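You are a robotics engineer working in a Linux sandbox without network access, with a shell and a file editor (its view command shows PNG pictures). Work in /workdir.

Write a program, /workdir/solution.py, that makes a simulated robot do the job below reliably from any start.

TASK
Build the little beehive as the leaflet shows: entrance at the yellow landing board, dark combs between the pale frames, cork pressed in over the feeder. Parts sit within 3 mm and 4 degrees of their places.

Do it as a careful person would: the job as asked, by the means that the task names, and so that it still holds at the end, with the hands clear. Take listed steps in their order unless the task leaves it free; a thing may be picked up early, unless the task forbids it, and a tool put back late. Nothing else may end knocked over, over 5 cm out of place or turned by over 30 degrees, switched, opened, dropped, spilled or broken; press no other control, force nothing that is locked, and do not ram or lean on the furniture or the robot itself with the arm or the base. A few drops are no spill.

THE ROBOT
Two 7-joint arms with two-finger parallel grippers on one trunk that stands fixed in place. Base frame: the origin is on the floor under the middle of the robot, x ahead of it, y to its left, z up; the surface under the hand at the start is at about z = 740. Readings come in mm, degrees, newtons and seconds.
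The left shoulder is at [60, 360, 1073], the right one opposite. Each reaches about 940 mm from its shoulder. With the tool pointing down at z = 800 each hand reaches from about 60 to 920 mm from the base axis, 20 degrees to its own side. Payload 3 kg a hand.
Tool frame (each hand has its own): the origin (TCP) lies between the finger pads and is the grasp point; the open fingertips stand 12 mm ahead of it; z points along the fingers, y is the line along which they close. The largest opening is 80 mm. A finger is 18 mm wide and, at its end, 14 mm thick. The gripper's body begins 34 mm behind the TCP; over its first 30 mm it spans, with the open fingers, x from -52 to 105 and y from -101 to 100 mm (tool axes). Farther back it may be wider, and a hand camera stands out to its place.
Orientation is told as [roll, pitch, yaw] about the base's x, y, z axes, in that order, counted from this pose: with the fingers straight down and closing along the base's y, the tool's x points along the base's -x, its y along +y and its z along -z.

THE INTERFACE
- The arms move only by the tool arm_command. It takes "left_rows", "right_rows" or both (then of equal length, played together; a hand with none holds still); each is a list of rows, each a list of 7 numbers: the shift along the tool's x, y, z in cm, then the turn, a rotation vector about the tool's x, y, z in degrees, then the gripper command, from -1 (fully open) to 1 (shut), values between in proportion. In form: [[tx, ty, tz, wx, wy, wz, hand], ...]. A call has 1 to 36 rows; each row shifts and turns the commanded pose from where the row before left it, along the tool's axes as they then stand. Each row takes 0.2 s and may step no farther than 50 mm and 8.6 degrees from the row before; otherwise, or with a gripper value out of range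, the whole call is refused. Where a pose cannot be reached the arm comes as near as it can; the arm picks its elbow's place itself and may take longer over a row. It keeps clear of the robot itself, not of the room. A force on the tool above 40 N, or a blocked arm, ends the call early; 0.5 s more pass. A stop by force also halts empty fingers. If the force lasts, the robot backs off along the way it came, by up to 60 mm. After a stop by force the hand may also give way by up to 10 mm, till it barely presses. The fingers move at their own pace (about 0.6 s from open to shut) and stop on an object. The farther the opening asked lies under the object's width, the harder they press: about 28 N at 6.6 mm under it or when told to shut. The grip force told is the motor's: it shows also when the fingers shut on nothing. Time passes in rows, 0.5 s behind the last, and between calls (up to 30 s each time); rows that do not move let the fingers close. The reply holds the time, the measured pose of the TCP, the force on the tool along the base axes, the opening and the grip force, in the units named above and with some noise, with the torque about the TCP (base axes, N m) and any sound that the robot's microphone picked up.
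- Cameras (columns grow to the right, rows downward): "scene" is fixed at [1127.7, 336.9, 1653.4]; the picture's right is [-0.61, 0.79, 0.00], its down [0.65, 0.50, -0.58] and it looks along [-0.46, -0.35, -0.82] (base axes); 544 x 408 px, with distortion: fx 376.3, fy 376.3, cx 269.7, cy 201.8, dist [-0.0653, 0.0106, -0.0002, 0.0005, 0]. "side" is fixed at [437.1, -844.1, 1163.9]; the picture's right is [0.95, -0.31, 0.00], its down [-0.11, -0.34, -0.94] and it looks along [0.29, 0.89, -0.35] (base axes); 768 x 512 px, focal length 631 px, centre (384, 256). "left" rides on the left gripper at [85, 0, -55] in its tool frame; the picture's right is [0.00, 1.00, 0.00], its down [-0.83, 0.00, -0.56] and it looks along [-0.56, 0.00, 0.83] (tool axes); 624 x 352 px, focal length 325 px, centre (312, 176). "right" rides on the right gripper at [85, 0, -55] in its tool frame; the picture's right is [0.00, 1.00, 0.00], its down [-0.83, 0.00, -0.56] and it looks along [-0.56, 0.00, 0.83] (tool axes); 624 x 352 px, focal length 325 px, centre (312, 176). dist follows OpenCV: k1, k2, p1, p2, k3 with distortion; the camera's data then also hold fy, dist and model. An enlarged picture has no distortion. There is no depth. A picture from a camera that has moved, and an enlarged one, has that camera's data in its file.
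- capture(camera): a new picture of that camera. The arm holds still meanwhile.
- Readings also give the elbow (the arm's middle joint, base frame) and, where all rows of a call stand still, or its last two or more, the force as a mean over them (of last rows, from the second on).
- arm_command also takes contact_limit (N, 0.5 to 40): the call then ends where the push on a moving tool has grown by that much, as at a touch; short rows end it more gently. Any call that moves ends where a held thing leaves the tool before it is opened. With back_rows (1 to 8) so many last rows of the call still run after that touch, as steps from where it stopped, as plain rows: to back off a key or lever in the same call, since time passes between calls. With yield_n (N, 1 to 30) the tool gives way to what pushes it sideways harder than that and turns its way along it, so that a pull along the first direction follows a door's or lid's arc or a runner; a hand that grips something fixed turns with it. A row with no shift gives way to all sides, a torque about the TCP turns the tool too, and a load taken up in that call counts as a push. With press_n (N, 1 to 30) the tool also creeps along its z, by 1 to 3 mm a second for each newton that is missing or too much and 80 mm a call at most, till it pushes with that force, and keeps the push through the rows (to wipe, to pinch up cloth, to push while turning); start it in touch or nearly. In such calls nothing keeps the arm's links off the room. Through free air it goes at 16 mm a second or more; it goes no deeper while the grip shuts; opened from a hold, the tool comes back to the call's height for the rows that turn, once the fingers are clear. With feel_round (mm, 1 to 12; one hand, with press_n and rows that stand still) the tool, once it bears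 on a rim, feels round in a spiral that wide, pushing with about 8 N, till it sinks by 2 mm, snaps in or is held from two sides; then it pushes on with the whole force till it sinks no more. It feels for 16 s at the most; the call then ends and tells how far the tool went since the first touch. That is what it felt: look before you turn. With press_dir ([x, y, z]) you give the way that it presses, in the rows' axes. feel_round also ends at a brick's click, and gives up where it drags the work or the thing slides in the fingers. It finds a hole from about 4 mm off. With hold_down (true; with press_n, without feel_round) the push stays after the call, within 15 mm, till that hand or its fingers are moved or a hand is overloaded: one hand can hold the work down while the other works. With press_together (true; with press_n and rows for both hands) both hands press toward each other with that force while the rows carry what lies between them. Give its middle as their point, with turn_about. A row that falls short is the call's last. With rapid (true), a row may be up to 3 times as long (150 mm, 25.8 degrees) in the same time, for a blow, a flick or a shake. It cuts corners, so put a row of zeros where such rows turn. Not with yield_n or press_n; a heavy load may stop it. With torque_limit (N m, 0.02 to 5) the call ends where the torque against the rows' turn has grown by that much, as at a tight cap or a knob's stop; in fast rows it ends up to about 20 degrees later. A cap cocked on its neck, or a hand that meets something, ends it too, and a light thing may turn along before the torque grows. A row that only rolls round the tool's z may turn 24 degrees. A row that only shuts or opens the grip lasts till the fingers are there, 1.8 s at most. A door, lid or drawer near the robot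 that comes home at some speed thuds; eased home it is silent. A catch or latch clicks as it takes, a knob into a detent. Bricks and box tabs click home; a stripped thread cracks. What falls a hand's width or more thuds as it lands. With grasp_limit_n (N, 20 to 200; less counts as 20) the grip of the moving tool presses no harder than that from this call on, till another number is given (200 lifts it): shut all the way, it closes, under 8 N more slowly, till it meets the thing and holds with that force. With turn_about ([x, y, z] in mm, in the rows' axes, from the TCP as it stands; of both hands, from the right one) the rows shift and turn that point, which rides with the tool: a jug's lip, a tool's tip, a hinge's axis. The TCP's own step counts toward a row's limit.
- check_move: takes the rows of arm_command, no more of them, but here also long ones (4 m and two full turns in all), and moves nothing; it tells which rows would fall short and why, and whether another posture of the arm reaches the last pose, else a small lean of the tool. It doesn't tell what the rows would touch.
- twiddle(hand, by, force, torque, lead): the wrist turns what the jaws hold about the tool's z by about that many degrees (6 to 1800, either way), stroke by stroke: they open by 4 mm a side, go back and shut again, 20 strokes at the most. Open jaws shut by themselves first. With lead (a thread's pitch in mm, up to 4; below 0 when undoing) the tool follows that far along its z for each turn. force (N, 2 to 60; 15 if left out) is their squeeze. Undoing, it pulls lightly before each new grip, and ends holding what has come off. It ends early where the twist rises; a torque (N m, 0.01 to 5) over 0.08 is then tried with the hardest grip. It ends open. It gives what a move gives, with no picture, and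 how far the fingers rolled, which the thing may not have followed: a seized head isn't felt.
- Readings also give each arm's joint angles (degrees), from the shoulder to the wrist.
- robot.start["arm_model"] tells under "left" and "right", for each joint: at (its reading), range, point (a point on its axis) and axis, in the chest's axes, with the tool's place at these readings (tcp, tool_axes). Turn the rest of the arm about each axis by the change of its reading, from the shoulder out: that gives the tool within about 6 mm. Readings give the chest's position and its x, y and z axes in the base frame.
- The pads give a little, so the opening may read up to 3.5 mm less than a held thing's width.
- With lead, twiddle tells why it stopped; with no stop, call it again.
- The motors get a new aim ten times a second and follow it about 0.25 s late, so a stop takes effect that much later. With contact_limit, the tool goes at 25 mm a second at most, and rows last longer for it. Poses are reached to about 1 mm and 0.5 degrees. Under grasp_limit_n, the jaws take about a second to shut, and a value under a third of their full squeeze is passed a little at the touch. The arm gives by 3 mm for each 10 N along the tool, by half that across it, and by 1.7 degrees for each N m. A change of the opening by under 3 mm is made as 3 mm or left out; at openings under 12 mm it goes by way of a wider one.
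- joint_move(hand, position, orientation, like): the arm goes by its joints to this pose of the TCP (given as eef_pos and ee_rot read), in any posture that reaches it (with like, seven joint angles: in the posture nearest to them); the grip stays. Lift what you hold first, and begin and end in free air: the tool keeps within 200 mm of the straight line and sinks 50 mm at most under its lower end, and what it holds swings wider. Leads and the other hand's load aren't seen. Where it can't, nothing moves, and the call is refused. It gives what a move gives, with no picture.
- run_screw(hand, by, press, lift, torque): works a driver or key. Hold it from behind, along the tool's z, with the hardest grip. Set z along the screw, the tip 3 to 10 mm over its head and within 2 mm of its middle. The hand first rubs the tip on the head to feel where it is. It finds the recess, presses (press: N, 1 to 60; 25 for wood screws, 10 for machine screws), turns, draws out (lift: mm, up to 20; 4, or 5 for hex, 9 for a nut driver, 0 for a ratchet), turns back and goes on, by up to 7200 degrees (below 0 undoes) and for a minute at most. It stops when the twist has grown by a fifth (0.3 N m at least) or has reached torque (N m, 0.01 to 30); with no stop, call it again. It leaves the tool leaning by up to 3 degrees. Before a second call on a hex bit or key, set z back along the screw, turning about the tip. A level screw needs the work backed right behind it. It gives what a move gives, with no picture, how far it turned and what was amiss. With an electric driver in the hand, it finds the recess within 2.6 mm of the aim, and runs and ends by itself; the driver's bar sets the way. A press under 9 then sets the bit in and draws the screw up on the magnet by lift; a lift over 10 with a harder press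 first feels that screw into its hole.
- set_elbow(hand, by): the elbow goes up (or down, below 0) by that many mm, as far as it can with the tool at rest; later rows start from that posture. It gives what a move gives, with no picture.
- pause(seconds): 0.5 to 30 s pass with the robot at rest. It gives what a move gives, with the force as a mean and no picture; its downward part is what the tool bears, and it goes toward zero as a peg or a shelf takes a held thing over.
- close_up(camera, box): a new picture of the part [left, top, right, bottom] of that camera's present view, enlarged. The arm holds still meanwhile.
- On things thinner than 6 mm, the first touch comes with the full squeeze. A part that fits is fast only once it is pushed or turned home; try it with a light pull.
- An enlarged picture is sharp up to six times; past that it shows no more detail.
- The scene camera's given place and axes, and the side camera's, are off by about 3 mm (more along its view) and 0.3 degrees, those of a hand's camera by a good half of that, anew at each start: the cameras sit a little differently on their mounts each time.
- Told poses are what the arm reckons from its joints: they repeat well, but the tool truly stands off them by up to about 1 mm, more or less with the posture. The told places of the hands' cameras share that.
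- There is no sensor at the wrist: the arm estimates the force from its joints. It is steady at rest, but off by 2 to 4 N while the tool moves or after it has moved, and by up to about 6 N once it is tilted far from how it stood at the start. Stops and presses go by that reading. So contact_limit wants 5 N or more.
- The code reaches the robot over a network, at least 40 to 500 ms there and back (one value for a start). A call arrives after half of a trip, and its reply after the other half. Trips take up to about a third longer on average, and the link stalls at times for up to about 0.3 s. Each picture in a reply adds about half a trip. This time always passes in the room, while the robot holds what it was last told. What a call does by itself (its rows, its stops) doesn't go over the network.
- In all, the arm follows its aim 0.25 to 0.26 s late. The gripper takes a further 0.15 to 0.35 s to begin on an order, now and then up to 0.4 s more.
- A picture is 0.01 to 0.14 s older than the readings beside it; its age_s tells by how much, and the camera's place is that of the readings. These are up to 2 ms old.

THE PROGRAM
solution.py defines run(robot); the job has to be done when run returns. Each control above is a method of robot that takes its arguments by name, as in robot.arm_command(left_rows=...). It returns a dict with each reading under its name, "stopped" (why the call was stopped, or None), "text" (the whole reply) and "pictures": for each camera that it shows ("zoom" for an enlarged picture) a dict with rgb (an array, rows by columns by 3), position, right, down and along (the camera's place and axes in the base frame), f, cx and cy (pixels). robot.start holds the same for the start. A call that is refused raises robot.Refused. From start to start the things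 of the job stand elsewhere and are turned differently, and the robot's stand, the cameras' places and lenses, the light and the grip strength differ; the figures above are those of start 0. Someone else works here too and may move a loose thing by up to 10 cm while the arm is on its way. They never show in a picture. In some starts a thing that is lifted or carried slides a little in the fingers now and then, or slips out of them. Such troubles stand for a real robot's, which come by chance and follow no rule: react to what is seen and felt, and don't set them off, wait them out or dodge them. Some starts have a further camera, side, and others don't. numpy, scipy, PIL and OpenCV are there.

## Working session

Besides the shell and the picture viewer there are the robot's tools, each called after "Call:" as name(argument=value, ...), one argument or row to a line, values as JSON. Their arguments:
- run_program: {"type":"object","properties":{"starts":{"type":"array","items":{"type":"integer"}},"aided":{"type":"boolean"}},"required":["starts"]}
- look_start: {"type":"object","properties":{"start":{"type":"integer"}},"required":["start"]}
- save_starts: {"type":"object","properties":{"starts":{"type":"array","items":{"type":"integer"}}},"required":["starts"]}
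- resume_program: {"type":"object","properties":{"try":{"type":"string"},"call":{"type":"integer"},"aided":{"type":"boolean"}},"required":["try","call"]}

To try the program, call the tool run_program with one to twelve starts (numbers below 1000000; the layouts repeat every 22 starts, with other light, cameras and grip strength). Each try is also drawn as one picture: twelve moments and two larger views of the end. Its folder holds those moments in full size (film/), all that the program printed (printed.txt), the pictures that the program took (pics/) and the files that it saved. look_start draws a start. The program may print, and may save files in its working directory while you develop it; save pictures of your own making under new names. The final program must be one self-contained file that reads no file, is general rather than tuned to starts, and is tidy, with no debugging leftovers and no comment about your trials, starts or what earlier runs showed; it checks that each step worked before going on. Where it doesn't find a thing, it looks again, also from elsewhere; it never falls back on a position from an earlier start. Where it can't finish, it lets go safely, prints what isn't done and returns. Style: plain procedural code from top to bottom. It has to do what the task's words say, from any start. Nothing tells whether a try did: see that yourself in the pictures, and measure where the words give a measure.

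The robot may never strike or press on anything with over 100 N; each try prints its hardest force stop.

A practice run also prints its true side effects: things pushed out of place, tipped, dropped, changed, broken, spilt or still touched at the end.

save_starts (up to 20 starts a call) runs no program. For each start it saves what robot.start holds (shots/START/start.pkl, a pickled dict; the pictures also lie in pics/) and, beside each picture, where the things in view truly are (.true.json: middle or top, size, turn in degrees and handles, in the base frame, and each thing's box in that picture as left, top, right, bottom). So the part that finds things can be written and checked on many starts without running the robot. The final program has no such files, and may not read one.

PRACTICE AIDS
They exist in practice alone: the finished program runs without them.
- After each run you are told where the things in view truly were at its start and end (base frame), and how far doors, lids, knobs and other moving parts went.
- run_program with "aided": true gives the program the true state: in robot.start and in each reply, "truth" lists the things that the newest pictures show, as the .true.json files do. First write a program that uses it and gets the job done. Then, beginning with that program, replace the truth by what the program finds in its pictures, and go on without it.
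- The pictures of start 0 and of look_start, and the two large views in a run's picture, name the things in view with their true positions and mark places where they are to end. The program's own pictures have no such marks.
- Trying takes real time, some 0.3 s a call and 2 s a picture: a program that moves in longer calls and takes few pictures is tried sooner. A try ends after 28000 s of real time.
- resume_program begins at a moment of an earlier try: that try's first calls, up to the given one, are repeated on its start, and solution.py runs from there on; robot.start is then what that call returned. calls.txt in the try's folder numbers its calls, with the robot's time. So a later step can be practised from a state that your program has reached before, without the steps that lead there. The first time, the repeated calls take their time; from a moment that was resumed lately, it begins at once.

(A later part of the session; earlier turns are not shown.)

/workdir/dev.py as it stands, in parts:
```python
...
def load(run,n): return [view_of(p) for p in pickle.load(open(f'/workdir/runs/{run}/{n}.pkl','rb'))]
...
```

```bash
cd /workdir && cat src/3_vision.py src/4_motion.py
```

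```text
# ---------------------------------------------------------------- seeing

places = {}   # part -> its pose, as last seen
hands = {}    # side -> what is known of that hand

ON_TABLE = np.array([20, 20, 0.15, 0.03, 0.03, 10])    # how far a fit may move a part, in the part's axes
IN_STAND = np.array([20, 20, 0.3, 0.5, 0.1, 10])
LOOSE = np.array([20, 20, 8, 4, 4, 10])
MOUNT_DOUBT = np.array([2, 2, 4, 0.25, 0.25, 0.25])    # how far off a camera may be, in its own axes
EYE_DOUBT = np.array([0.5, 0.5, 0.8, 0.08, 0.08, 0.08])    # the same, once it has been calibrated


def view_of(picture, side):
    """A hand camera's picture, made ready for matching."""
    told = np.eye(4)
    axes = np.c_[picture["right"], picture["down"], picture["along"]]
    told[:3, :3], told[:3, 3] = Rotation.from_matrix(axes).as_matrix(), picture["position"]
    image = np.log(cv2.GaussianBlur(picture["rgb"].astype(np.float32), (0, 0), 0.7) + 20)
    dx, dy = (cv2.Sobel(image, -1, *order, scale=1 / 8) for order in ((1, 0), (0, 1)))
    slopes = np.array([norm(dx * np.cos(a) + dy * np.sin(a), axis=2) for a in np.arange(8) * np.pi / 8])
    lines = np.clip((slopes - np.roll(slopes, 4, 0) - 0.008) / 0.04, 0, 1).astype(np.float32)
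    blockers = [(hand["tool"], hand_solids(hand["opening"]) + CAMERA_SOLIDS * (other != side))
                for other, hand in hands.items()]
    return {"side": side, "told": told, "offset": hands[side]["mount"], "blockers": blockers,
            "f": picture["f"], "centre": np.array([picture["cx"], picture["cy"]]) - 0.5,
            "image": image, "lines": np.array([cv2.GaussianBlur(line, (0, 0), 1.3) for line in lines]),
            "colours": np.dstack([image[..., 0] - image[..., 1], image[..., 2] - image[..., 1], image[..., 1]])}


def camera(view):
    return view["told"] @ twist(view["offset"])


def pixels(view, points):
    """Where points given in the camera's axes show."""
    return view["centre"] + view["f"] * points[..., :2] / np.maximum(points[..., 2:], 1)


def nearest_pixels(view, at):
    """Rows and columns at these picture positions, and whether they lie in the picture."""
    rows, columns = view["image"].shape[:2]
    inside = (at[..., 0] > 3) & (at[..., 0] < columns - 4) & (at[..., 1] > 3) & (at[..., 1] < rows - 4)
    at = np.where(inside[..., None], at + 0.5, 0).astype(int)
    return at[..., 1], at[..., 0], inside


def in_sight(view, name, T, points):
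    """Which of a part's points the camera sees, with the part at T."""
    eye = camera(view)
    seen = nearest_pixels(view, pixels(view, apply(inv(eye) @ T, points)))[2]
    blockers = [(T, shape_of(name)["solids"]), *view["blockers"]]
    blockers += [(place, shape_of(other)["solids"]) for other, place in places.items() if other != name]
    for place, solids in blockers:
        back = inv(place)
        seen[seen] = ~hidden(apply(back @ T, points[seen]), (back @ eye)[:3, 3], solids)
    return seen


def colour_match(view, points, colours):
    rows, columns, inside = nearest_pixels(view, pixels(view, points))
    misfit = (((view["colours"][rows, columns] - colours) / (0.055, 0.06, 0.22)) ** 2).sum(-1)
    return np.where(inside, 1 / (1 + (misfit / 4) ** 2), 0.3)


def edge_match(view, poses, points, ways):
    """For each pose, how well edges run through the points in the given ways."""
    poses = inv(camera(view)) @ poses
    at = pixels(view, apply(poses, points))
    along = pixels(view, apply(poses, points + ways)) - at
    across = np.round(np.arctan2(along[..., 0], -along[..., 1]) * 8 / np.pi).astype(int) % 8
    rows, columns, inside = nearest_pixels(view, at)
    return np.where(inside, view["lines"][across, rows, columns], 0.2).mean(-1)


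def best_match(name, views, T, poses):
    """Of the poses near T, the one whose edges agree best with the pictures."""
    model, scores = shape_of(name), np.zeros(len(poses))
    for view in views:
        seen = np.flatnonzero(in_sight(view, name, T, model["points"]))
        some = seen[::max(1, len(seen) // 100)]
        if len(some):
            scores += len(seen) * edge_match(view, poses, model["points"][some], model["ways"][some])
    return poses[scores.argmax()]


def find_edges(view, name, T, reach):
    """For a part's edge points in sight: the nearest edge in the picture, within about reach pixels."""
    model = shape_of(name)
    seen = in_sight(view, name, T, model["points"])
    points, to_camera = model["points"][seen], inv(camera(view)) @ T
    if len(points) == 0:
        return points, np.zeros((0, 2)), np.zeros((0, 2)), np.zeros(0)
    at = pixels(view, apply(to_camera, points))
    along = pixels(view, apply(to_camera, points + model["ways"][seen])) - at
    along /= norm(along, axis=1, keepdims=True) + 1e-9
    across = along[:, ::-1] * (1, -1)
    steps = np.arange(-int(reach) - 3, int(reach) + 4)
    profile = 0
    for k in range(-2, 3):
        line = ((at + k * along)[:, None] + steps[:, None] * across[:, None]).astype(np.float32)
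        profile += cv2.remap(view["image"], line, None, cv2.INTER_LINEAR, borderMode=cv2.BORDER_REPLICATE) / 5
    slope = norm(profile[:, 2:] - profile[:, :-2], axis=2)
    before, here, after = slope[:, :-2], slope[:, 1:-1], slope[:, 2:]
    merit = ((here >= before) & (here > after)) * np.minimum(here, 0.3) * np.exp(-(steps[2:-2] / reach) ** 2)
    best = np.arange(len(points)), merit.argmax(1)
    offset = steps[2:-2][best[1]] + (0.5 * (before - after) / np.minimum(before - 2 * here + after, -1e-6))[best]
    found = merit[best] > 0
    weight = np.clip((here[best] - 0.03) / 0.1, 0, 1) * found
    return points, at + (offset * found)[:, None] * across, across, weight


def edge_misses(view, T, edges):
    """By how many pixels a part at T misses the edges found for it, and the pixels to a millimetre there.

    Also gives how these misses change with a twist of the part and with one of the camera.
    """
    points, at, across, _ = edges
    to_camera = inv(camera(view)) @ T
    seen = apply(to_camera, points)
    scale = view["f"] / seen[:, 2]
    pull = scale[:, None] * np.c_[across, -(across * seen[:, :2]).sum(1) / seen[:, 2]]
    own = pull @ to_camera[:3, :3]
    return (((pixels(view, seen) - at) * across).sum(1), scale,
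            np.c_[own, np.radians(np.cross(points, own))], -np.c_[pull, np.radians(np.cross(seen, pull))])


def edge_share(name, T, views):
    """The share of a part's edge points in sight that lie on edges of the pictures."""
    hits = []
    for view in views:
        edges = find_edges(view, name, T, 2)
        miss, scale, _, _ = edge_misses(view, T, edges)
        hits += list((edges[3] > 0.1) & (abs(miss) < np.hypot(0.85, 0.45 * scale)))
    return float(np.mean(hits)) if len(hits) >= 12 else 0.0


def fit_together(views, parts, reaches, eye_doubts=None):
    """Lays the edges of parts on those of the pictures, and gives the parts' poses.

    A part is given by its name, its likeliest pose, the doubt about that and the pose to begin from.
    The cameras named in eye_doubts are fitted along with the parts.
    """
    sides = list(eye_doubts or {})
    offsets = {view["side"]: view["offset"] for view in views}
    state = np.array([untwist(inv(likely) @ start) for _, likely, _, start in parts]
                     + [offsets[side] - hands[side]["mount"] for side in sides])
    stiffness = 1 / np.ravel([doubt for _, _, doubt, _ in parts] + [eye_doubts[side] for side in sides]) ** 2
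    for reach in reaches:
        blocks = []
        for view in views:
            for k, (name, likely, _, _) in enumerate(parts):
                T = likely @ twist(state[k])
                edges = find_edges(view, name, T, reach)
                miss, scale, by_part, by_eye = edge_misses(view, T, edges)
                slopes = np.zeros((len(miss), *state.shape))
                slopes[:, k] = by_part
                if view["side"] in sides:
                    slopes[:, len(parts) + sides.index(view["side"])] = by_eye
                blocks.append((miss, edges[3] / (1.5 + scale ** 2 / 2), np.hypot(reach / 3, 0.25 * scale),
                               slopes.reshape(len(miss), state.size)))
        miss, weight, spread, slopes = (np.concatenate(column) for column in zip(*blocks))
        step = np.zeros(state.size)
        for _ in range(6):
            trust = weight / (1 + ((miss + slopes @ step) / spread) ** 2) ** 2
            step = np.linalg.solve(slopes.T @ (trust[:, None] * slopes) + np.diag(stiffness),
                                   -slopes.T @ (trust * miss) - stiffness * state.ravel())
        state += step.reshape(state.shape)
        for view in views:
            if view["side"] in sides:
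                view["offset"] = hands[view["side"]]["mount"] + state[len(parts) + sides.index(view["side"])]
    return [likely @ twist(moved) for (_, likely, _, _), moved in zip(parts, state)]


def fit(name, likely, views, doubt, reaches=(7, 5, 3.5, 2.5, 2, 1.5, 1.5), start=None):
    """The pose of one part, and the share of its edges that are matched."""
    T, = fit_together(views, [(name, likely, doubt, likely if start is None else start)], reaches)
    return T, edge_share(name, T, views)


def track(name, likely, views, doubt, others, start=None):
    """Fits a part that may have gone to one of the other poses."""
    here = fit(name, likely, views, doubt, (4, 3, 2.5, 2, 1.5), start)
    there = fit(name, likely, views, doubt, (4, 3, 2.5, 2, 1.5), best_match(name, views, here[0], others))
    return there if there[1] > here[1] + 0.04 else here


def colour_share(name, T, view):
    """How well the part's spots in sight have their colours."""
    model = shape_of(name)
    seen = in_sight(view, name, T, model["spots"])
    if not seen.any():
        return 0.5
    return colour_match(view, apply(inv(camera(view)) @ T, model["spots"][seen]), model["colours"][seen]).mean()


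def taken(name, T):
    """Whether another part is known to be where this one would be."""
    middle = apply(T, shape_of(name)["bounds"].mean(0))
    return any((planes[:, :3] @ apply(inv(place), middle) - planes[:, 3]).max() < 4
               for other, place in places.items() if other != name for planes in shape_of(other)["solids"])


def search(name, view, rest, doubt, near=None):
    """Looks all over a picture for a part that rests as in the pose rest, but anywhere and turned anyhow."""
    model = shape_of(name)
    overhead = apply(inv(rest), (0, 0, 5000))
    on_top = ~np.any([hidden(model["spots"], eye, model["solids"])
                      for eye in apply(inv(rest), grid(both(600), both(600), [5000]))], axis=0)
    marks, colours = apply(rest, model["spots"][on_top]), model["colours"][on_top]
    outline = np.flatnonzero(~hidden(model["points"], overhead, model["solids"]))
    outline = outline[apply(rest, model["points"][outline])[:, 2] > marks[:, 2].min() - 3]
    outline = outline[::max(1, len(outline) // 120)]
    to_camera = inv(camera(view))

    anchors = grid(np.arange(TABLE_X[0], 1000, 2.5), np.arange(*TABLE_Y, 2.5), [marks[0, 2]])
    if near is not None:
        anchors = anchors[norm(anchors[:, :2] - near[:2, 3], axis=1) < 280]
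    anchors = anchors[colour_match(view, apply(to_camera, anchors), colours[0]) > 0.4]
    anchors = anchors[::max(1, round(len(anchors) / 5000))]
    if len(anchors) == 0:
        return None, 0.0
    span = norm(marks[:, :2] - marks[0, :2], axis=1).max()
    poses, scores = [], []
    for yaw in np.arange(0, 360, 360 / round(span * 1.3)):
        turn = pose(yaw=yaw)
        origins = anchors - apply(turn, marks[0])
        score = colour_match(view, apply(to_camera, origins[:, None] + apply(turn, marks)), colours).mean(1)
        best = np.argsort(-score)[:600]
        poses.append(twist(np.c_[origins[best], np.zeros((len(best), 3))]) @ turn @ rest)
        scores.append(score[best])
    poses, scores = np.concatenate(poses), np.concatenate(scores)
    best = np.argsort(-scores)[:12000]
    poses = poses[best]
    scores = scores[best] * edge_match(view, poses, model["points"][outline], model["ways"][outline])

    found, merit, fits = None, 0.0, 0
    while fits < 5 and scores.max() > 0.1:
        guess = poses[scores.argmax()]
        like = norm(poses[:, :3, 3] - guess[:3, 3], axis=1) < 8
        if span > 30:
            like &= (poses[:, :3, :3] * guess[:3, :3]).sum((1, 2)) > 2.9
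        scores[like] = 0
        if not taken(name, guess):
            fits += 1
            T, share = fit(name, guess, [view], doubt)
            share *= colour_share(name, T, view) ** 0.7
            if share > merit and not taken(name, T):
                found, merit = T, share
    return found, merit


# ---------------------------------------------------------------- moving

class Setback(Exception):
    """A step did not work out, and may be begun anew."""


class GiveUp(Exception):
    """The job cannot be finished."""


DOWN = np.diag([-1.0, 1.0, -1.0, 1.0])      # the tool with its fingers straight down
CAMERA = pose((85, 0, -55), pitch=-34) @ pose(yaw=90)       # a hand's camera, in the tool's axes
PICTURE, FOCAL = np.array([624, 352]), 325
SIGN = {"left": 1, "right": -1}
OTHER = {"left": "right", "right": "left"}
CLEAR_Z = TABLE + 240                       # at this height the tool, and what it carries, passes over everything
LONGEST = 716.0                             # the arm from shoulder to wrist, stretched as far as is sound


def shoulder(side):
    return np.array([60.0, 360.0 * SIGN[side], 1073.0])


def stretch(side, T):
    """How far the wrist is from the shoulder with the tool at T."""
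    way = apply(T, (0, 0, -207)) - shoulder(side)
    along = way @ T[:3, 2]
    return np.hypot(along, norm(way - along * T[:3, 2]) - 88)


def drawn_in(side, T, limit=LONGEST - 4):
    """T, drawn toward the shoulder as far as is needed to reach it."""
    way = (shoulder(side) - T[:3, 3]) * (1, 1, 0)
    for back in range(0, 400, 2):
        nearer = shift(*way / norm(way) * back) @ T
        if stretch(side, nearer) <= limit:
            break
    return nearer


def bearing(side, T):
    way = T[:3, 3] - shoulder(side)
    return np.degrees(np.arctan2(way[1], way[0]))


def wrist_turn(side, T):
    """How far the last joint stands from the middle of its range, about, with the tool at T."""
    return wrap(heading(T @ DOWN) - bearing(side, T) + 45 * SIGN[side])


def note(reply):
    """Takes over the readings of a reply."""
    for side, hand in hands.items():
        if side + "_eef_pos" in reply:
            hand["tool"] = pose(reply[side + "_eef_pos"], *reply[side + "_ee_rot"]) @ DOWN
            hand["opening"] = reply[side + "_gripper_width"]
            hand["force"] = np.array(reply[side + "_contact_force"])
            if hand["holds"]:
                places[hand["holds"]] = hand["tool"] @ hand["held"]
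    return reply


def follow(robot, side, path, **options):
    """Runs the tool through the poses, one a row. Tells whether it went through without a stop."""
    hand = hands[side]
    for first in range(0, len(path), 36):
        rows = []
        for T in path[first:first + 36]:
            step = untwist(inv(hand["aim"]) @ T)
            rows.append([*map(float, step[:3] / 10), *map(float, step[3:]), hand["grip"]])
            hand["aim"] = T
        reply = note(robot.arm_command(**{side + "_rows": rows}, **options))
        distance, angle = apart(hand["aim"], hand["tool"])
        trace("follow", side, reply, len(rows))
        short = reply["stopped"] or angle > 2.5 or (distance > 6 and norm(hand["force"]) < 8)
        if short:
            hand["aim"] = hand["tool"]
        if hand["holds"] and hand["opening"] < hand["width"] - 5:
            name, hand["holds"] = hand["holds"], None
            raise Setback(f"the {name} slipped out of the fingers")
        if short:
            return False
    return True


def line(A, B, step=40.0, turn=7.5):
    """Poses from A to B, at most step and turn apart, with a gentle start and end."""
    distance, angle = apart(A, B)
    count = max(distance / step, angle / turn, 1e-6)
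    shares = np.ones(int(np.ceil(count)))
    if count > 1.5 and step > 12:
        shares = np.r_[0.3, 0.7, shares[1:], 0.7, 0.3]
    spin = untwist(inv(A) @ B)[3:]
    return [shift(*(B - A)[:3, 3] * s) @ A @ twist(np.r_[0, 0, 0, spin * s]) for s in np.cumsum(shares) / shares.sum()]


def move(robot, side, *stops, step=40.0, rest=1, **options):
    """Moves in straight lines through the stops and rests at the last. Tells whether it got there."""
    path = [hands[side]["aim"]]
    for T in stops:
        path += line(path[-1], T, step)
    return follow(robot, side, path[1:] + path[-1:] * rest, **options)


def raised(T, height):
    return shift(z=max(0.0, height - T[2, 3])) @ T


def swing(side, A, B):
    """Poses from A to B that turn the hand the way round that the wrist allows."""
    turn = wrist_turn(side, B) + bearing(side, B) - wrist_turn(side, A) - bearing(side, A)
    unturned = B.copy()
    unturned[:3, :3] = pose(yaw=-turn)[:3, :3] @ B[:3, :3]
    distance, lean = apart(A, unturned)
    count = int(np.ceil(max(distance / 42, (abs(turn) + lean) / 8, 1e-6)))
    shares = np.r_[0.3, 0.7, np.ones(count - 1), 0.7, 0.3] if count > 1 else np.ones(1)
    spin, path = untwist(inv(A) @ unturned)[3:], []
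    for s in np.cumsum(shares) / shares.sum():
        T = pose(yaw=turn * s) @ A @ twist(np.r_[0, 0, 0, spin * s])
        T[:3, 3] = A[:3, 3] + (B - A)[:3, 3] * s
        path.append(T)
    return path


def travel(robot, side, goal, height=CLEAR_Z):
    """Goes up, over and down to the goal."""
    hand = hands[side]
    start = hand["aim"]
    if norm((goal - start)[:2, 3]) < 12 and apart(start, goal)[1] < 5:
        path = line(start, goal)
    else:
        up, over = drawn_in(side, raised(start, height), LONGEST), drawn_in(side, raised(goal, height), LONGEST)
        path = line(start, up) + swing(side, up, over) + line(over, goal)
    if not follow(robot, side, path + [goal]):
        raise Setback(f"the {side} arm did not get where it was sent")
    hand["aim"] = hand["aim"] @ twist(0.3 * untwist(inv(hand["aim"]) @ hand["tool"]))


def stand_back(robot, side):
    travel(robot, side, pose((470, 520 * SIGN[side], 1130)) @ DOWN)


def set_opening(robot, side, width):
    hands[side]["grip"] = float(1 - width / 40)
    return follow(robot, side, [hands[side]["aim"]])


def look(robot, side):
    return view_of(note(robot.capture(camera=side))["pictures"][side], side)


def look_closely(robot, side, points):
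    """An enlarged picture that holds the points."""
    seen = apply(inv(hands[side]["tool"] @ CAMERA), points)
    at = PICTURE / 2 + FOCAL * seen[:, :2] / np.maximum(seen[:, 2:], 1)
    half = PICTURE / 2 * np.clip(((np.ptp(at, axis=0) + 20) / PICTURE).max(), 0.25, 1)
    centre = np.clip((at.min(0) + at.max(0)) / 2, half, PICTURE - half)
    frame = [int(round(edge)) for edge in (*centre - half, *centre + half)]
    return view_of(note(robot.close_up(camera=side, box=frame))["pictures"]["zoom"], side)


def viewpoint(side, target, distance, yaw, slant=25.0):
    """The tool pose from which the camera has the target in full view, slant degrees from straight down."""
    T = pose(target, pitch=25 - slant, yaw=yaw) @ DOWN
    return drawn_in(side, T @ shift(-85 + 0.42 * distance, 0, 55 - 0.91 * distance), LONGEST - 15)


def gap(points, ignore=()):
    """For each point, how far it is at least from the table's parts."""
    least = np.full(points.shape[:-1], 1000.0)
    for name, place in places.items():
        if name not in ignore:
            local = apply(inv(place), points.reshape(-1, 3))
            for planes in shape_of(name)["solids"]:
                least = np.minimum(least, (local @ planes[:, :3].T - planes[:, 3]).max(1).reshape(least.shape))
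    return least


def hand_points(opening):
    """Points on the fingers and on the gripper's body, in the tool's axes."""
    half = opening / 2
    return np.r_[grid(both(9), [-half - 14, -half, half, half + 14], [12, 0, -10]),
                 grid(both(11), both(half + 24), [-22]),
                 grid(np.linspace(-52, 105, 12), np.linspace(-101, 101, 15), [-34, -64, -100]),
                 grid(np.linspace(-70, 70, 7), np.linspace(-70, 70, 7), [-140, -190])]
```

```bash
cd /workdir && cat src/5_find.py src/6_take.py
```

```text
# ---------------------------------------------------------------- finding the parts

LONG_WALLS = ["long wall 1", "long wall 2"]
WALLS = LONG_WALLS + ["entrance wall", "vent wall"]
FRAMES = ["feeder", "comb 1", "comb 2", "pale frame 1", "pale frame 2"]
SURE = 0.5      # share of matched edges at which a part counts as seen
astray = set()  # parts that do not stand as they did while they waited


def doubt_of(name):
    return LOOSE if name in astray else IN_STAND if WAITING[kind(name)] else ON_TABLE


def middle(name):
    return apply(places[name], shape_of(name)["bounds"].mean(0))


def level(name):
    """Sets a waiting part's noted pose upright, at its waiting height."""
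    if name not in astray:
        places[name] = pose((*places[name][:2, 3], TABLE + WAITING[kind(name)]), yaw=heading(places[name]))


def find(name, view, near=None):
    """Searches a picture for a waiting part and notes its place."""
    T, merit = search(name, view, shift(z=TABLE + WAITING[kind(name)]), doubt_of(name), near)
    trace("find", name, T, merit)
    if merit > SURE:
        places[name] = T
    return merit > SURE


def survey(robot, side, names):
    """Looks over the hand's side of the table, from one place after another. Gives the parts that it missed."""
    missing = list(names)
    for x, y, yaw in ((740, 170, 0), (720, 330, 0), (740, 0, -20), (700, 400, -80), (700, 100, -100), (700, 550, 0),
                      (820, 250, -40), (640, 200, 60)):
        travel(robot, side, viewpoint(side, (x, y * SIGN[side], TABLE + 70), 470, yaw * SIGN[side]))
        view = look(robot, side)
        missing = [name for name in missing if not find(name, view)]
        if not missing:
            break
    return missing


def note_stand(stand, names):
    """The stand lies under the row of parts that it holds."""
    centre = np.mean([places[name][:2, 3] for name in names], axis=0)
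    places[stand] = pose((*centre, TABLE), yaw=heading(places[names[0]]))


def confirm(name, view):
    """Fits a part near its noted place. Tells whether it is there."""
    level(name)
    nudges = grid(np.arange(-8, 8.1), np.arange(-8, 8.1), [0], [0], [0], np.arange(-4, 4.1))
    T, share = track(name, places[name], [view], doubt_of(name), places[name] @ twist(nudges))
    colour = colour_share(name, T, view)
    trace("confirm", name, T, share, colour, places[name])
    there = share > SURE and share * colour ** 0.5 > 0.45
    if there:
        places[name] = T
    return there


def see_again(robot, side, name):
    """Checks that a part is where it was; if not, finds it anew. Tells whether it was there."""
    view, was = look(robot, side), places[name]
    if confirm(name, view):
        return apart(was, places[name])[0] < 8
    if name in astray or not find(name, view, was):
        locate(robot, side, name)
    return False


def locate(robot, side, name):
    astray.discard(name)
    travel(robot, side, viewpoint(side, (*middle(name)[:2], TABLE + 60), 400, 0))
    T, merit = search(name, look(robot, side), shift(z=TABLE + WAITING[kind(name)]), doubt_of(name), places[name])
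    trace("locate", name, T, merit)
    if merit < 0.65:
        raise GiveUp(f"the {name} is not to be found")
    places[name] = T


def calibrate(robot, side, name, yaws):
    """Finds how the camera sits on the hand, from views of one part from several sides."""
    for _ in range(3):
        views = []
        for k, yaw in enumerate(yaws):
            travel(robot, side, viewpoint(side, middle(name), (300, 350)[k % 2], yaw * SIGN[side], (22, 36)[k % 2]))
            views.append(look(robot, side))
        if not confirm(name, views[-1]) and not find(name, views[-1]):
            locate(robot, side, name)
            continue
        level(name)
        T, = fit_together(views, [(name, places[name], ON_TABLE, places[name])], (10, 8, 6, 4, 3, 2, 2, 1.5),
                          {side: MOUNT_DOUBT})
        shares = [edge_share(name, T, [view]) for view in views]
        trace("calibrate", side, name, T, views[0]["offset"], shares)
        if min(shares) > SURE:
            places[name], hands[side]["mount"] = T, views[0]["offset"]
            return
    raise GiveUp(f"there is no steady view of the {name}")


# ---------------------------------------------------------------- taking a part

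# Where the tool holds each kind of part (y, z in the part's axes), and how wide the part is there.
HOLDS = {"long wall": (3.5, -20, 16), "entrance wall": (0, -18, 9), "vent wall": (0, -18, 9), "feeder": (0, 3, 23),
         "comb": (0, 3, 16), "pale frame": (0, 3, 16), "cover": (0, 24.5, 26), "cork": (0, 26, 30), "roof": (0, 78, 16)}
ROUND = ("cover", "cork")


def grasps(name):
    """The ways to hold a part: tool poses in its axes."""
    y, z, _ = HOLDS[kind(name)]
    return [pose((0, y, z), yaw=yaw) @ DOWN for yaw in range(0, 360, 30 if name == "cork" else 90 if name in ROUND else 180)]


def choose_grasp(side, name, goals):
    """The grasp, and the number of the goal among those given, that suit the wrist best."""
    options = []
    for grasp in grasps(name):
        T = places[name] @ grasp
        room = gap(apply(T, hand_points(HOLDS[kind(name)][2] + 16)), [name]).min()
        for k, goal in enumerate(goals):
            turns = abs(wrist_turn(side, T)), abs(wrist_turn(side, goal @ grasp))
            options.append((max(turns) + 0.2 * min(turns) + 30 * max(0, 6 - room), grasp, k))
    return min(options, key=lambda option: option[0])[1:]


def take(robot, side, name, goals):
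    """Picks a part up, so that it can go to one of the goals, and gives that goal's number."""
    hand, width = hands[side], HOLDS[kind(name)][2]
    hand["grip"] = 1 - (width + 16) / 40
    for _ in range(5):
        grasp, chosen = choose_grasp(side, name, goals)
        travel(robot, side, drawn_in(side, raised(places[name] @ grasp, CLEAR_Z)))
        if not see_again(robot, side, name):
            continue
        above = drawn_in(side, shift(z=50) @ places[name] @ grasp, LONGEST + 2)
        if not move(robot, side, above):
            raise Setback(f"the {name} is out of reach")
        if not confirm(name, look(robot, side)):
            continue
        T = places[name] @ grasp
        if name not in astray:
            T = pose(T[:3, 3], yaw=heading(T @ DOWN)) @ DOWN
        if move(robot, side, shift(z=35) @ T, T, step=8, contact_limit=12):
            break
        move(robot, side, above)
    else:
        raise Setback(f"no way to the {name}")
    if not set_opening(robot, side, 0) or abs(hand["opening"] - width) > 4:
        set_opening(robot, side, width + 16)
        move(robot, side, above)
        raise Setback(f"the fingers missed the {name}")
    hand.update(holds=name, width=hand["opening"], held=inv(grasp), taken=inv(grasp))
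    if not move(robot, side, shift(z=28) @ T, step=8, rest=0):
        raise Setback(f"the {name} is stuck")
    travel(robot, side, drawn_in(side, raised(T, CLEAR_Z)))
    return chosen


def let_go(robot, side, wider=12):
    hand = hands[side]
    hand["holds"] = None
    set_opening(robot, side, hand["opening"] + wider)
    move(robot, side, shift(z=30) @ hand["aim"], step=10, rest=0)


def carry(side, T):
    """The tool pose that brings the held part to T."""
    return T @ inv(hands[side]["held"])


def set_aside(robot, side, name):
    """Puts a part down on a free spot of the table."""
    model = shape_of(name)
    reach = model["bounds"][1]
    inside = grid(np.linspace(-reach[0], reach[0], 15), np.linspace(-reach[1], reach[1], 11), [8])
    options = []
    for x, y, yaw in grid(np.arange(580, 800, 20), np.arange(200, 680, 20) * SIGN[side], [0, 90, 180, 270]):
        T = pose((x, y, TABLE), yaw=yaw)
        points = apply(T, inside)
        room = min(gap(points, [name]).min(), (points[:, 0] - TABLE_X[0]).min() + 20,
                   (TABLE_Y[1] - abs(points[:, 1])).min() + 20)
        options.append((min(room, 70) - 0.02 * abs(x - 650) - 0.05 * abs(wrap(yaw - heading(places[name]))), T))
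    goal = max(options, key=lambda option: option[0])[1]
    if not hands[side]["holds"]:
        take(robot, side, name, [goal])
    travel(robot, side, carry(side, shift(z=25) @ goal))
    move(robot, side, carry(side, shift(z=-1) @ goal), step=3, contact_limit=6)
    let_go(robot, side)
    astray.discard(name)
    level(name)


def attempt(robot, step, side, name, *arguments):
    """Does a step with a part, and begins it anew after a setback."""
    for _ in range(8):
        try:
            return step(robot, side, name, *arguments)
        except Setback as setback:
            print(f"Setback: {setback}")
            move(robot, side, drawn_in(side, raised(hands[side]["aim"], CLEAR_Z), LONGEST), step=12)
    raise GiveUp(f"the {name} gave too many setbacks")
```

```bash
cd /workdir && cat src/7_steps.py src/9_dev.py; cat replay.py
```

```text
# ---------------------------------------------------------------- step 1: the floor

def plan_drag(ignore):
    """The floor's poses on a clear way to a place where both hands reach all of it, and the least gap on that way."""
    start = np.r_[places["floor"][:2, 3], heading(places["floor"])]
    outline = shape_of("floor")["points"]
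    outline = outline[outline[:, 2] < 20][::3] * (1, 1, 0) + (0, 0, 15)
    square = 90 * np.sign(start[2])
    shares = np.linspace(0, 1, 13)[1:, None]
    options = []
    for end in grid([645, 665, 685], np.arange(-30, 61, 10), square + np.array([-10, 0, 10])):
        for bend in (1, 0.4, 2.5):
            way = start + (end - start) * shares ** np.array([1, bend, bend])
            poses = twist(np.c_[way[:, :2], np.full(12, TABLE), np.zeros((12, 2)), way[:, 2]])
            room = gap(apply(poses, outline), ["floor", *ignore]).min(1)
            merit = (4 * min(room.min(), 12) + min(room[-1], 35) - 0.15 * abs(end[0] - 665) - 0.15 * abs(end[1] - 10)
                     - 0.3 * abs(end[2] - square + 10) - (bend != 1))
            options.append((merit, poses, room.min()))
    return max(options, key=lambda option: option[0])[1:]


def draw_near(robot, side, name):
    """Takes the floor by a post and slides it toward the robot."""
    hand = hands[side]
    hand["grip"] = 1 - 50 / 40
    options = []
    for x, y, yaw, lean in grid(both(95), both(65), both(90), [0, 10, 20, 30, 40]):
        grasp = pose((x, y, 112), pitch=-lean, yaw=yaw) @ DOWN
        T = places[name] @ grasp
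        options.append((lean + max(0, stretch(side, T @ shift(z=-70)) - 690) * 3 + abs(wrist_turn(side, T)) * 0.2
                        + 0.05 * norm(T[:3, 3] - shoulder(side)), grasp))
    grasp = min(options, key=lambda option: option[0])[1]
    travel(robot, side, drawn_in(side, places[name] @ grasp @ shift(z=-140)))
    if not (see_again(robot, side, name) and move(robot, side, places[name] @ grasp @ shift(z=-50))
            and confirm(name, look(robot, side))):
        raise Setback("the floor is not where it was")
    level(name)
    way = plan_drag([])[0]
    there = move(robot, side, places[name] @ grasp, step=8, contact_limit=12)
    try:
        if there and set_opening(robot, side, 0) and abs(hand["opening"] - 24) < 4:
            hand.update(holds=name, width=hand["opening"], held=inv(grasp))
            move(robot, side, *(way @ grasp), step=9)
    finally:
        hand["holds"] = None
        set_opening(robot, side, 50)
        move(robot, side, hand["aim"] @ shift(z=-50), step=15)
        level(name)
    if apart(places[name], way[-1])[0] > 15:
        raise Setback("the floor did not come along")


def prepare_floor(robot):
    calibrate(robot, "left", "cover", (-140, -60, 30))
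    attempt(robot, set_aside, "left", "cover")
    if plan_drag([])[1] < 6 and plan_drag(["cork"])[1] > plan_drag([])[1]:
        attempt(robot, set_aside, "left", "cork")
    attempt(robot, draw_near, "left", "floor")
    calibrate(robot, "left", "floor", (60, 0, -70, -140))
    stand_back(robot, "left")
    calibrate(robot, "right", "floor", (-140, -70, 60, 0))


# ---------------------------------------------------------------- watching the hive

HIVE = np.array([10, 10, 0.5, 0.08, 0.08, 5])
IN_HAND = np.array([10, 0.4, 10, 0.15, 8, 0.4])     # a flat part, which may slide between the pads
BY_KNOB = np.array([3, 3, 5, 4, 4, 3])
built = {}      # part -> its pose in the floor's axes


def move_hive(T):
    places["floor"] = T
    for name, seat in built.items():
        places[name] = T @ seat


def in_hive(name):
    return inv(places["floor"]) @ places[name]


def watch(robot, side, yaw, slant):
    """Sends a hand to where its camera sees the hive and what hangs over it."""
    hands[side]["grip"] = -1.0
    goal = viewpoint(side, apply(places["floor"], (0, 0, 150)), 500, yaw, slant)
    if apart(goal, hands[side]["aim"])[0] > 30:
        travel(robot, side, goal, TABLE + 340)


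def see_hive(view):
    """Measures where the hive stands. Tells whether it is near its noted place."""
    level("floor")
    nudges = grid(np.arange(-15, 16, 1.0), np.arange(-15, 16, 1.0), [0], [0], [0], np.arange(-6, 7, 1))
    T, share = track("floor", places["floor"], [view], HIVE, places["floor"] @ twist(nudges))
    trace("hive", view["side"], T, share)
    move_hive(T if share > SURE else places["floor"])
    return share > SURE


def measure(robot, side, name, likely, doubt, others):
    """Measures the hive, and a part in or over it, in pictures of both hands. Tells whether the part was seen.

    The part's likely pose, and others that it may have gone to, are given by functions of nothing.
    """
    corners = np.r_[apply(places["floor"], grid(both(107), both(77), [70, 125])),
                    apply(places[name], grid(*shape_of(name)["bounds"].T))]
    views = [look(robot, side), look_closely(robot, OTHER[side], corners)]
    eye_doubts = {side: EYE_DOUBT, OTHER[side]: 2 * EYE_DOUBT}
    if not see_hive(views[1]):
        raise Setback("the hive is not to be seen")
    level("floor")
    floor = places["floor"]
    move_hive(*fit_together(views, [("floor", floor, HIVE, floor)], (5, 4, 3, 2), eye_doubts))
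    T, share = track(name, likely(), views, doubt, others(), places[name])
    if share > 0.4:
        hive, T = fit_together(views, [("floor", floor, HIVE, places["floor"]), (name, likely(), doubt, T)],
                               (3, 2, 1.5), eye_doubts)
        move_hive(hive)
        places[name] = T
    trace("measure", name, untwist(inv(likely()) @ T), share, "each", [edge_share(n, U, [v]) for n, U in ((name, T), ("floor", places["floor"])) for v in views],
          places["floor"], *[v["offset"] - hands[v["side"]]["mount"] for v in views])
    return share > 0.4


def see_held(robot, side):
    """Measures how the part sits in the fingers, where it may have slid or swung."""
    hand = hands[side]
    name = hand["holds"]
    slides = grid(np.arange(-12, 13, 1.5), [0], np.arange(-6, 27, 1.5), [0], np.arange(-24, 25, 1.5), [0])
    if not measure(robot, side, name, lambda: hand["tool"] @ hand["taken"], BY_KNOB if name in ROUND else IN_HAND,
                   lambda: hand["tool"] @ twist(slides) @ hand["taken"]):
        raise Setback(f"no clear view of the {name} in the hand")
    hand["held"] = inv(hand["tool"]) @ places[name]


def hover(robot, side, seat, height):
    """Brings the held part over its seat, and measures both the hive and how the part sits in the fingers."""
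    for up in (height + 25, height):
        travel(robot, side, carry(side, places["floor"] @ shift(z=up) @ seat), CLEAR_Z + 20 if up > height else TABLE)
        see_held(robot, side)


def off_seat(name, seat):
    """How far the part's farthest corner is from its place."""
    corners = grid(*shape_of(name)["bounds"].T)
    if name not in ("cover", "roof"):
        corners = corners[corners[:, 2] == corners[:, 2].max()]
    return norm(apply(in_hive(name), corners) - apply(seat, corners), axis=1).max()


def check_seat(robot, side, name, seat):
    """Looks whether a part that has been let go sits in its place."""
    travel(robot, side, raised(hands[side]["aim"], CLEAR_Z + 30))
    places[name] = places["floor"] @ seat
    jams = grid([0], [0], np.arange(0, 100, 1.5), [0], np.arange(-9, 9.1, 1.5), [0])
    seen = measure(robot, side, name, lambda: places["floor"] @ seat, np.array([5, 5, 20, 0.7, 5, 3]),
                   lambda: places["floor"] @ seat @ twist(jams))
    trace("seat", name, off_seat(name, seat))
    if not seen or off_seat(name, seat) > 3.5:
        astray.add(name)
        raise Setback(f"the {name} does not sit in its place")
    built[name] = seat


def settle(robot, side, T, tip):
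    """Brings the held part to T, closely at its point tip."""
    hand = hands[side]
    move(robot, side, carry(side, T), step=12, rest=2)
    for _ in range(3):
        miss = apply(T, tip) - apply(places[hand["holds"]], tip)
        if norm(miss) < 0.6:
            break
        move(robot, side, shift(*0.8 * miss) @ hand["aim"], rest=2)


def bring(robot, side, name, seats):
    """Sees to it that the hand holds the part, and gives the seat that it goes to."""
    hand = hands[side]
    if hand["holds"] != name:
        hand["seat"] = seats[take(robot, side, name, [places["floor"] @ seat for seat in seats])]
    return hand["seat"]


# ---------------------------------------------------------------- steps 2 to 7: walls and frames

def ease_in(robot, side, mouth, corner, stages, **options):
    """Works the held part into its opening by way of one lower corner. Tells whether it met no stop.

    With the part at mouth, that corner is level with the rim. A stage gives the corner's offsets toward its
    own end, toward its own face and upward, and the part's tilts toward that end and that face.
    """
    end, face = np.sign(corner[:2])

    def at(along, across, up, tip, lean):
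        return mouth @ pose(corner + (end * along, face * across, up), -face * lean, end * tip) @ shift(*-corner)

    settle(robot, side, at(*stages[0]), corner)
    error = shift(*(hands[side]["aim"] - carry(side, at(*stages[0])))[:3, 3] * 0.5)
    path = []
    for a, b in zip(np.array(stages[:-1], float), np.array(stages[1:], float)):
        count = int(np.ceil(abs((b - a) / (1, 1, 1.2, 0.6, 3)).max()))
        path += [error @ carry(side, at(*a + (b - a) * (k + 1) / count)) for k in range(count)]
        path += path[-1:]
    return follow(robot, side, path, **options)


def toward_shoulder(side, T):
    """The sign of a part's face that looks toward the shoulder."""
    return np.sign(T[:3, 1] @ (shoulder(side) - T[:3, 3]))


def fit_wall(robot, side, name, seats):
    watch(robot, OTHER[side], 25 if name in LONG_WALLS else 60, 60)
    seat = bring(robot, side, name, seats)
    hover(robot, side, seat, 120)
    mouth = places["floor"] @ shift(z=105) @ seat
    corner = np.array([shape_of(name)["bounds"][1, 0], 4.5 * toward_shoulder(side, mouth), -105])
    tip = np.degrees(3 / corner[0])
    if not ease_in(robot, side, mouth, corner,
                   [(-2, -2, 4, tip, 25), (-2, -2, -2, tip, 25), (1.5, -2, -2, tip, 25), (1.2, -2, -2, 0, 25),
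                    (1.0, 0.6, -2, 0, 25), (0.8, 1, -3, 0, 10), (0.5, 0.8, -6, 0, 0), (0.2, 0.3, -14, 0, 0)],
                   contact_limit=10):
        raise Setback(f"the {name} met a post")
    see_held(robot, side)
    miss = untwist(inv(seat) @ in_hive(name))
    trace("entered", miss)
    if miss[2] > 96 or abs(miss[:2]).max() > 3.5:
        raise Setback(f"the {name} missed its grooves")
    move(robot, side, shift(z=-miss[2]) @ hands[side]["aim"], step=5, contact_limit=10)
    trace("down", untwist(inv(seat) @ in_hive(name)))
    if in_hive(name)[2, 3] > seat[2, 3] + 25:
        raise Setback(f"the {name} jammed in its grooves")
    let_go(robot, side)
    check_seat(robot, side, name, seat)


def fit_frame(robot, side, name, seats):
    watch(robot, OTHER[side], -70, 52)
    seat = bring(robot, side, name, seats)
    hover(robot, side, seat, 112)
    if not move(robot, side, carry(side, places["floor"] @ shift(z=29) @ seat), step=5, contact_limit=8):
        raise Setback(f"the {name} met something in the hive")
    see_held(robot, side)
    inward = -np.sign(seat[0, 3] * seat[0, 1]) * (name == "feeder")
    across = 1.2 * abs(inward)
    ease_in(robot, side, places["floor"] @ shift(z=19) @ seat, np.array([60.5, 1e-3 * (inward or 1), -10]),
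            [(-1.5, across, 4, 2.5, 0), (-1.5, across, -2.5, 2.5, 0), (0.8, across, -2.5, 2.5, 0),
             (0.8, across, -3.5, 0, 0), (0.2, across, -9, 0, 0)], contact_limit=8)
    see_held(robot, side)
    miss = untwist(inv(seat) @ in_hive(name))
    trace("entered", miss)
    if miss[2] > 14 or abs(miss[:2]).max() > 3.5 or abs(miss[4]) > 3:
        raise Setback(f"the {name} did not go between the walls")
    let_go(robot, side, 4.5)
    check_seat(robot, side, name, seat)


# ---------------------------------------------------------------- steps 8 to 10: cover, cork and roof

def fit_lid(robot, side, name, seats, height):
    watch(robot, OTHER[side], -50 * SIGN[OTHER[side]], 58)
    seat = bring(robot, side, name, seats)
    hover(robot, side, seat, height + 10)
    settle(robot, side, places["floor"] @ shift(z=height + 3) @ seat, np.zeros(3))
    move(robot, side, shift(z=-height - 4) @ hands[side]["aim"], step=1.5, contact_limit=7)
    trace("down", untwist(inv(seat) @ in_hive(name)))
    if in_hive(name)[2, 3] > seat[2, 3] + 4:
        raise Setback(f"the {name} did not go down")
    let_go(robot, side)
    check_seat(robot, side, name, seat)


def fit_cork(robot, side, name):
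    bring(robot, side, name, [pose((64, 0, 119), yaw=yaw) for yaw in range(0, 360, 30)])
    yaw = -45
    T = pose(apply(places["floor"], (64, 0, 119 + 26 + 70)), yaw=yaw) @ DOWN
    travel(robot, side, T)
    for up in (70, 25):
        see_held(robot, side)
        T, share = fit("cover", places["cover"], [look(robot, side)], HIVE)
        trace("cover", untwist(inv(places["cover"]) @ T), share)
        hole = apply(T, (64, 0, 12))
        move(robot, side, shift(*hole + (0, 0, up / 3) - places[name][:3, 3]) @ hands[side]["aim"], rest=2)
    settle(robot, side, shift(*hole + (0, 0, 2) - places[name][:3, 3]) @ places[name], np.zeros(3))
    move(robot, side, shift(z=-14) @ hands[side]["aim"], step=1, contact_limit=8)
    trace("cork", places[name][:3, 3] - hole, hands[side]["force"])
    let_go(robot, side)
    set_opening(robot, side, 0)
    T = pose(hole + (0, 0, 14.5 + 12), yaw=yaw) @ DOWN
    move(robot, side, shift(z=6) @ T, step=10)
    for depth in (3, 6, 9, 11):
        move(robot, side, shift(z=-depth) @ T, step=1, rest=3)
        trace("press", hands[side]["tool"][:3, 3] - hole, hands[side]["force"])
    move(robot, side, shift(z=30) @ T, step=10)
    set_opening(robot, side, 60)
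    travel(robot, side, viewpoint(side, hole, 200, -45, 55))
    view = look(robot, side)
    places["cover"] = fit("cover", places["cover"], [view], HIVE)[0]
    places[name], share = fit(name, shift(*hole + (0, 0, -10.5)), [view], np.array([3, 3, 5, 1, 1, .01]))
    trace("seat", name, untwist(inv(places["cover"]) @ places[name]), share)
    built[name] = pose((64, 0, 119))


def build(robot):
    stand_back(robot, "left")
    missing = survey(robot, "right", ["roof"] + FRAMES)
    stand_back(robot, "right")
    missing += survey(robot, "left", ["cover", "floor"] + WALLS + ["cork"])
    if missing:
        raise GiveUp("not found: " + ", ".join(missing))
    note_stand("frame stand", FRAMES)
    note_stand("wall stand", WALLS)
    prepare_floor(robot)
    walls = sorted(LONG_WALLS, key=lambda name: places[name][0, 3])
    seats = sorted([pose((0, -66, 125)), pose((0, 66, 125), yaw=180)], key=lambda seat: (places["floor"] @ seat)[0, 3])
    for name, seat in zip(walls, seats):
        attempt(robot, fit_wall, "left", name, [seat])
    for name, x in (("entrance wall", -96), ("vent wall", 96)):
        attempt(robot, fit_wall, "left", name, [pose((x, 0, 125), yaw=yaw) for yaw in both(90)])
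    for name, x in zip(FRAMES, (64, 0, -32, 32, -64)):
        attempt(robot, fit_frame, "right", name, [pose((x, 0, 116), yaw=yaw) for yaw in both(90)])
    attempt(robot, fit_lid, "left", "cover", [pose((0, 0, 119))], 6)
    attempt(robot, fit_cork, "left", "cork")
    attempt(robot, fit_lid, "right", "roof", [pose((0, 0, 113), yaw=yaw) for yaw in (0, 180)], 18)


def run(robot):
    for side in SIGN:
        hands[side] = {"mount": np.zeros(6), "grip": -1.0, "holds": None}
    note(robot.start)
    for hand in hands.values():
        hand["aim"] = hand["tool"]
    try:
        build(robot)
    except (GiveUp, Setback, robot.Refused) as trouble:
        print(f"Stopped: {trouble}")
    for side in SIGN:
        stand_back(robot, side)


CALLS = [0]
HOOK = [None]


def trace(tag, *args):
    def show(a):
        if isinstance(a, np.ndarray) and a.shape == (4, 4):
            return str(np.r_[a[:3, 3], Rotation.from_matrix(a[:3, :3]).as_euler("xyz", degrees=True)].round(1))
        if isinstance(a, (np.ndarray, list)):
            return str(np.round(a, 2))
        return f"{a:.2f}" if isinstance(a, float) else str(a)
    np.set_printoptions(suppress=True, linewidth=200)
    if tag == "follow":
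        side, reply, n = args
        h = hands[side]
        sound = [l for l in reply["text"].split("\n") if any(k in l for k in ("sound", "heard", "thud", "click", "microphone"))]
        print(f"  #{CALLS[0]} t{reply['time']} {side[0]} n{n}", show(h["tool"] @ DOWN), "err", untwist(inv(h["aim"]) @ h["tool"]).round(1),
              "F", h["force"], "w", h["opening"], (reply["stopped"] or "")[:80], *sound)
    else:
        print(f"#{CALLS[0]}", tag, *map(show, args))
    if HOOK[0]:
        HOOK[0](tag, args)


class Counted:
    def __init__(self, robot):
        self.robot, self.log = robot, []

    def __getattr__(self, name):
        a = getattr(self.robot, name)
        if name in ("start", "Refused"):
            return a

        def call(**kw):
            r = a(**kw)
            CALLS[0] += 1
            self.log.append((name, {**r, "pictures": {k: {q: v for q, v in p.items() if q != "rgb"} for k, p in r.get("pictures", {}).items()}}))
            return r
        return call


_run = run


def run(robot):
    import pickle
    counted = Counted(robot)
    try:
        _run(counted)
    except Exception:
        import traceback
        print(traceback.format_exc())
    if not getattr(robot, "__dict__", {}).get("replay"):
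        pickle.dump(({k: v for k, v in robot.start.items() if k != "pictures"}, counted.log), open("replies.pkl", "wb"))
"""replay.py RUN [until] [show=call,call..]: replays solution.py on the recorded replies; overlays at measure/confirm."""
import sys,pickle,glob,cv2,numpy as np
import solution as S
run=sys.argv[1]; until=int(sys.argv[2]) if len(sys.argv)>2 else 10**6
show=set(map(int,sys.argv[3].split(','))) if len(sys.argv)>3 else set()
start,log=pickle.load(open(f'runs/{run}/replies.pkl','rb'))
pics=[f for f in sorted(glob.glob(f'runs/{run}/pics/*.png'),key=lambda f:int(f.split('/')[-1].split('_')[0])) if not f.split('/')[-1].startswith('000')]
class End(BaseException): pass
class R:
    class Refused(Exception): pass
    def __init__(s): s.start=start; s.k=0; s.p=0; s.replay=True
    def __getattr__(s,name):
        def call(**kw):
            if s.k>=min(len(log),until): raise End()
            n,r=log[s.k]; s.k+=1
            if n!=name: print('DIVERGED',s.k,n,name); raise End()
            for p in r['pictures'].values(): p['rgb']=cv2.imread(pics[s.p])[...,::-1]; s.p+=1
            return r
        return call
VIEWS=[]
vo=S.view_of
def view_of(p,side):
    v=vo(p,side); v['rgb']=p['rgb']; VIEWS.append(v); del VIEWS[:-6]; return v
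S.view_of=view_of
def overlay(v,parts,k=2):
    im=cv2.resize(np.ascontiguousarray(v['rgb'][...,::-1]),None,fx=k,fy=k,interpolation=cv2.INTER_CUBIC)
    for name,T in parts:
        e=S.find_edges(v,name,T,2); miss,scale,_,_=S.edge_misses(v,T,e)
        at=S.pixels(v,S.apply(S.inv(S.camera(v))@T,e[0]))
        ok=(e[3]>.1)&(abs(miss)<np.hypot(.85,.45*scale))
        for p,o in zip(at,ok): cv2.circle(im,tuple(int(x) for x in np.round(((p+.5)*k-.5)*16)),20,(0,255,0) if o else (0,0,255),-1,cv2.LINE_AA,4)
    return im
def hook(tag,args):
    c=S.CALLS[0]
    if c in show and tag in('measure','confirm','locate'):
        name=args[0]
        if tag=='measure': ims=[overlay(v,[(name,S.places[name]),('floor',S.places['floor'])]) for v in VIEWS[-2:]]
        else: ims=[overlay(VIEWS[-1],[(name,args[1])])]
        cv2.imwrite(f'v/r{c}.png',np.vstack(ims))
S.HOOK[0]=hook
if __name__=='__main__':
    try: S.run(R())
    except End: pass
```

```bash
cd /workdir && ls runs | tail -30; python3 - <<'E'
import pickle,glob,numpy as np
np.set_printoptions(suppress=True,linewidth=200)
seen=set()
for f in sorted(glob.glob('runs/*/replies.pkl')):
    try: start,log=pickle.load(open(f,'rb'))
    except Exception as e: continue
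    for k,(n,r) in enumerate(log):
        s=r.get('stopped')
        if s and ('le' in s and 'tool' in s or 'slip' in s):
            print(f,k+1,s[:200], r['left_gripper_width'], r['right_gripper_width'])
start,log=pickle.load(open('runs/017_start3/replies.pkl','rb'))
print(log[300][1]['text'])
print(log[300][1].keys())
E
```

```text
002_start1
004_start0
005_start0
006_start0
007_start0
008_start0
009_start0
010_start0
011_start0
012_start0
013_start0
013_start23
014_start0
014_start23
015_start0
015_start23
016_start1
016_start2
016_start3
016_start4
016_start5
016_start6
017_start2
017_start3
017_start4
runs/017_start2/replies.pkl 24 stopped in row 10 (left hand): the force on the tool changed by as much as was asked; the commanded pose now lies on the row's line, as far along as the tool got 26.0 80.1
runs/017_start2/replies.pkl 128 stopped in row 20 (left hand): the force on the tool changed by as much as was asked; the commanded pose now lies on the row's line, as far along as the tool got 9.0 80.1
runs/017_start2/replies.pkl 153 stopped in row 20 (left hand): the force on the tool changed by as much as was asked; the commanded pose now lies on the row's line, as far along as the tool got 9.0 80.1
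runs/017_start2/replies.pkl 192 stopped in row 4 (right hand): the held thing left the tool; the commanded pose is now the measured one 80.1 0.0
runs/017_start3/replies.pkl 24 stopped in row 10 (left hand): the force on the tool changed by as much as was asked; the commanded pose now lies on the row's line, as far along as the tool got 25.9 80.0
runs/017_start4/replies.pkl 30 stopped in row 10 (left hand): the force on the tool changed by as much as was asked; the commanded pose now lies on the row's line, as far along as the tool got 26.0 80.0
runs/017_start4/replies.pkl 226 stopped in row 4 (right hand): the held thing left the tool; the commanded pose is now the measured one 80.0 0.0
runs/017_start4/replies.pkl 263 stopped in row 4 (right hand): the held thing left the tool; the commanded pose is now the measured one 80.0 0.0
time: 553.9
left_eef_pos: [680.3, 580.5, 981.2]
left_ee_rot: [0.1, -0.1, 0.1]
left_contact_force: [-0.2, 0.4, 0.0]
left_mean force: [-0.28, 0.96, 0.04]
left_wrist_torque: [-0.11, 0.06, 0.31]
left_gripper_width: 41.9
left_grip_force: 0.0
left_joint angles: [-31.3, 24.4, 13.4, 99.3, -6.7, 57.0, -15.3]
left_elbow: [244.1, 449.0, 1327.9]
right_eef_pos: [479.5, -241.6, 1156.1]
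right_ee_rot: [0.0, -33.2, 49.9]
right_contact_force: [0.4, 3.0, -0.8]
right_mean force: [0.3, 3.11, -0.71]
right_wrist_torque: [-0.47, -0.03, -0.23]
right_gripper_width: 80.0
right_grip_force: 0.0
right_joint angles: [66.0, -55.5, -49.2, 148.4, -33.5, 45.6, -10.7]
right_elbow: [24.0, -595.2, 1296.9]
left joints allow a turn about the tool's z of: [220.0, -140.0]
chest position: [-0.0, 0.0, 1072.9]
chest axes: [[1.0, 0.0, 0.0], [0.0, 1.0, 0.0], [0.0, 0.0, 1.0]]
dict_keys(['stopped', 'text', 'time', 'left_eef_pos', 'left_ee_rot', 'left_contact_force', 'left_mean force', 'left_wrist_torque', 'left_gripper_width', 'left_grip_force', 'left_joint angles', 'left_elbow', 'right_eef_pos', 'right_ee_rot', 'right_contact_force', 'right_mean force', 'right_wrist_torque', 'right_gripper_width', 'right_grip_force', 'right_joint angles', 'right_elbow', "left joints allow a turn about the tool's z of", 'chest position', 'chest axes', 'truth', 'pictures'])
```

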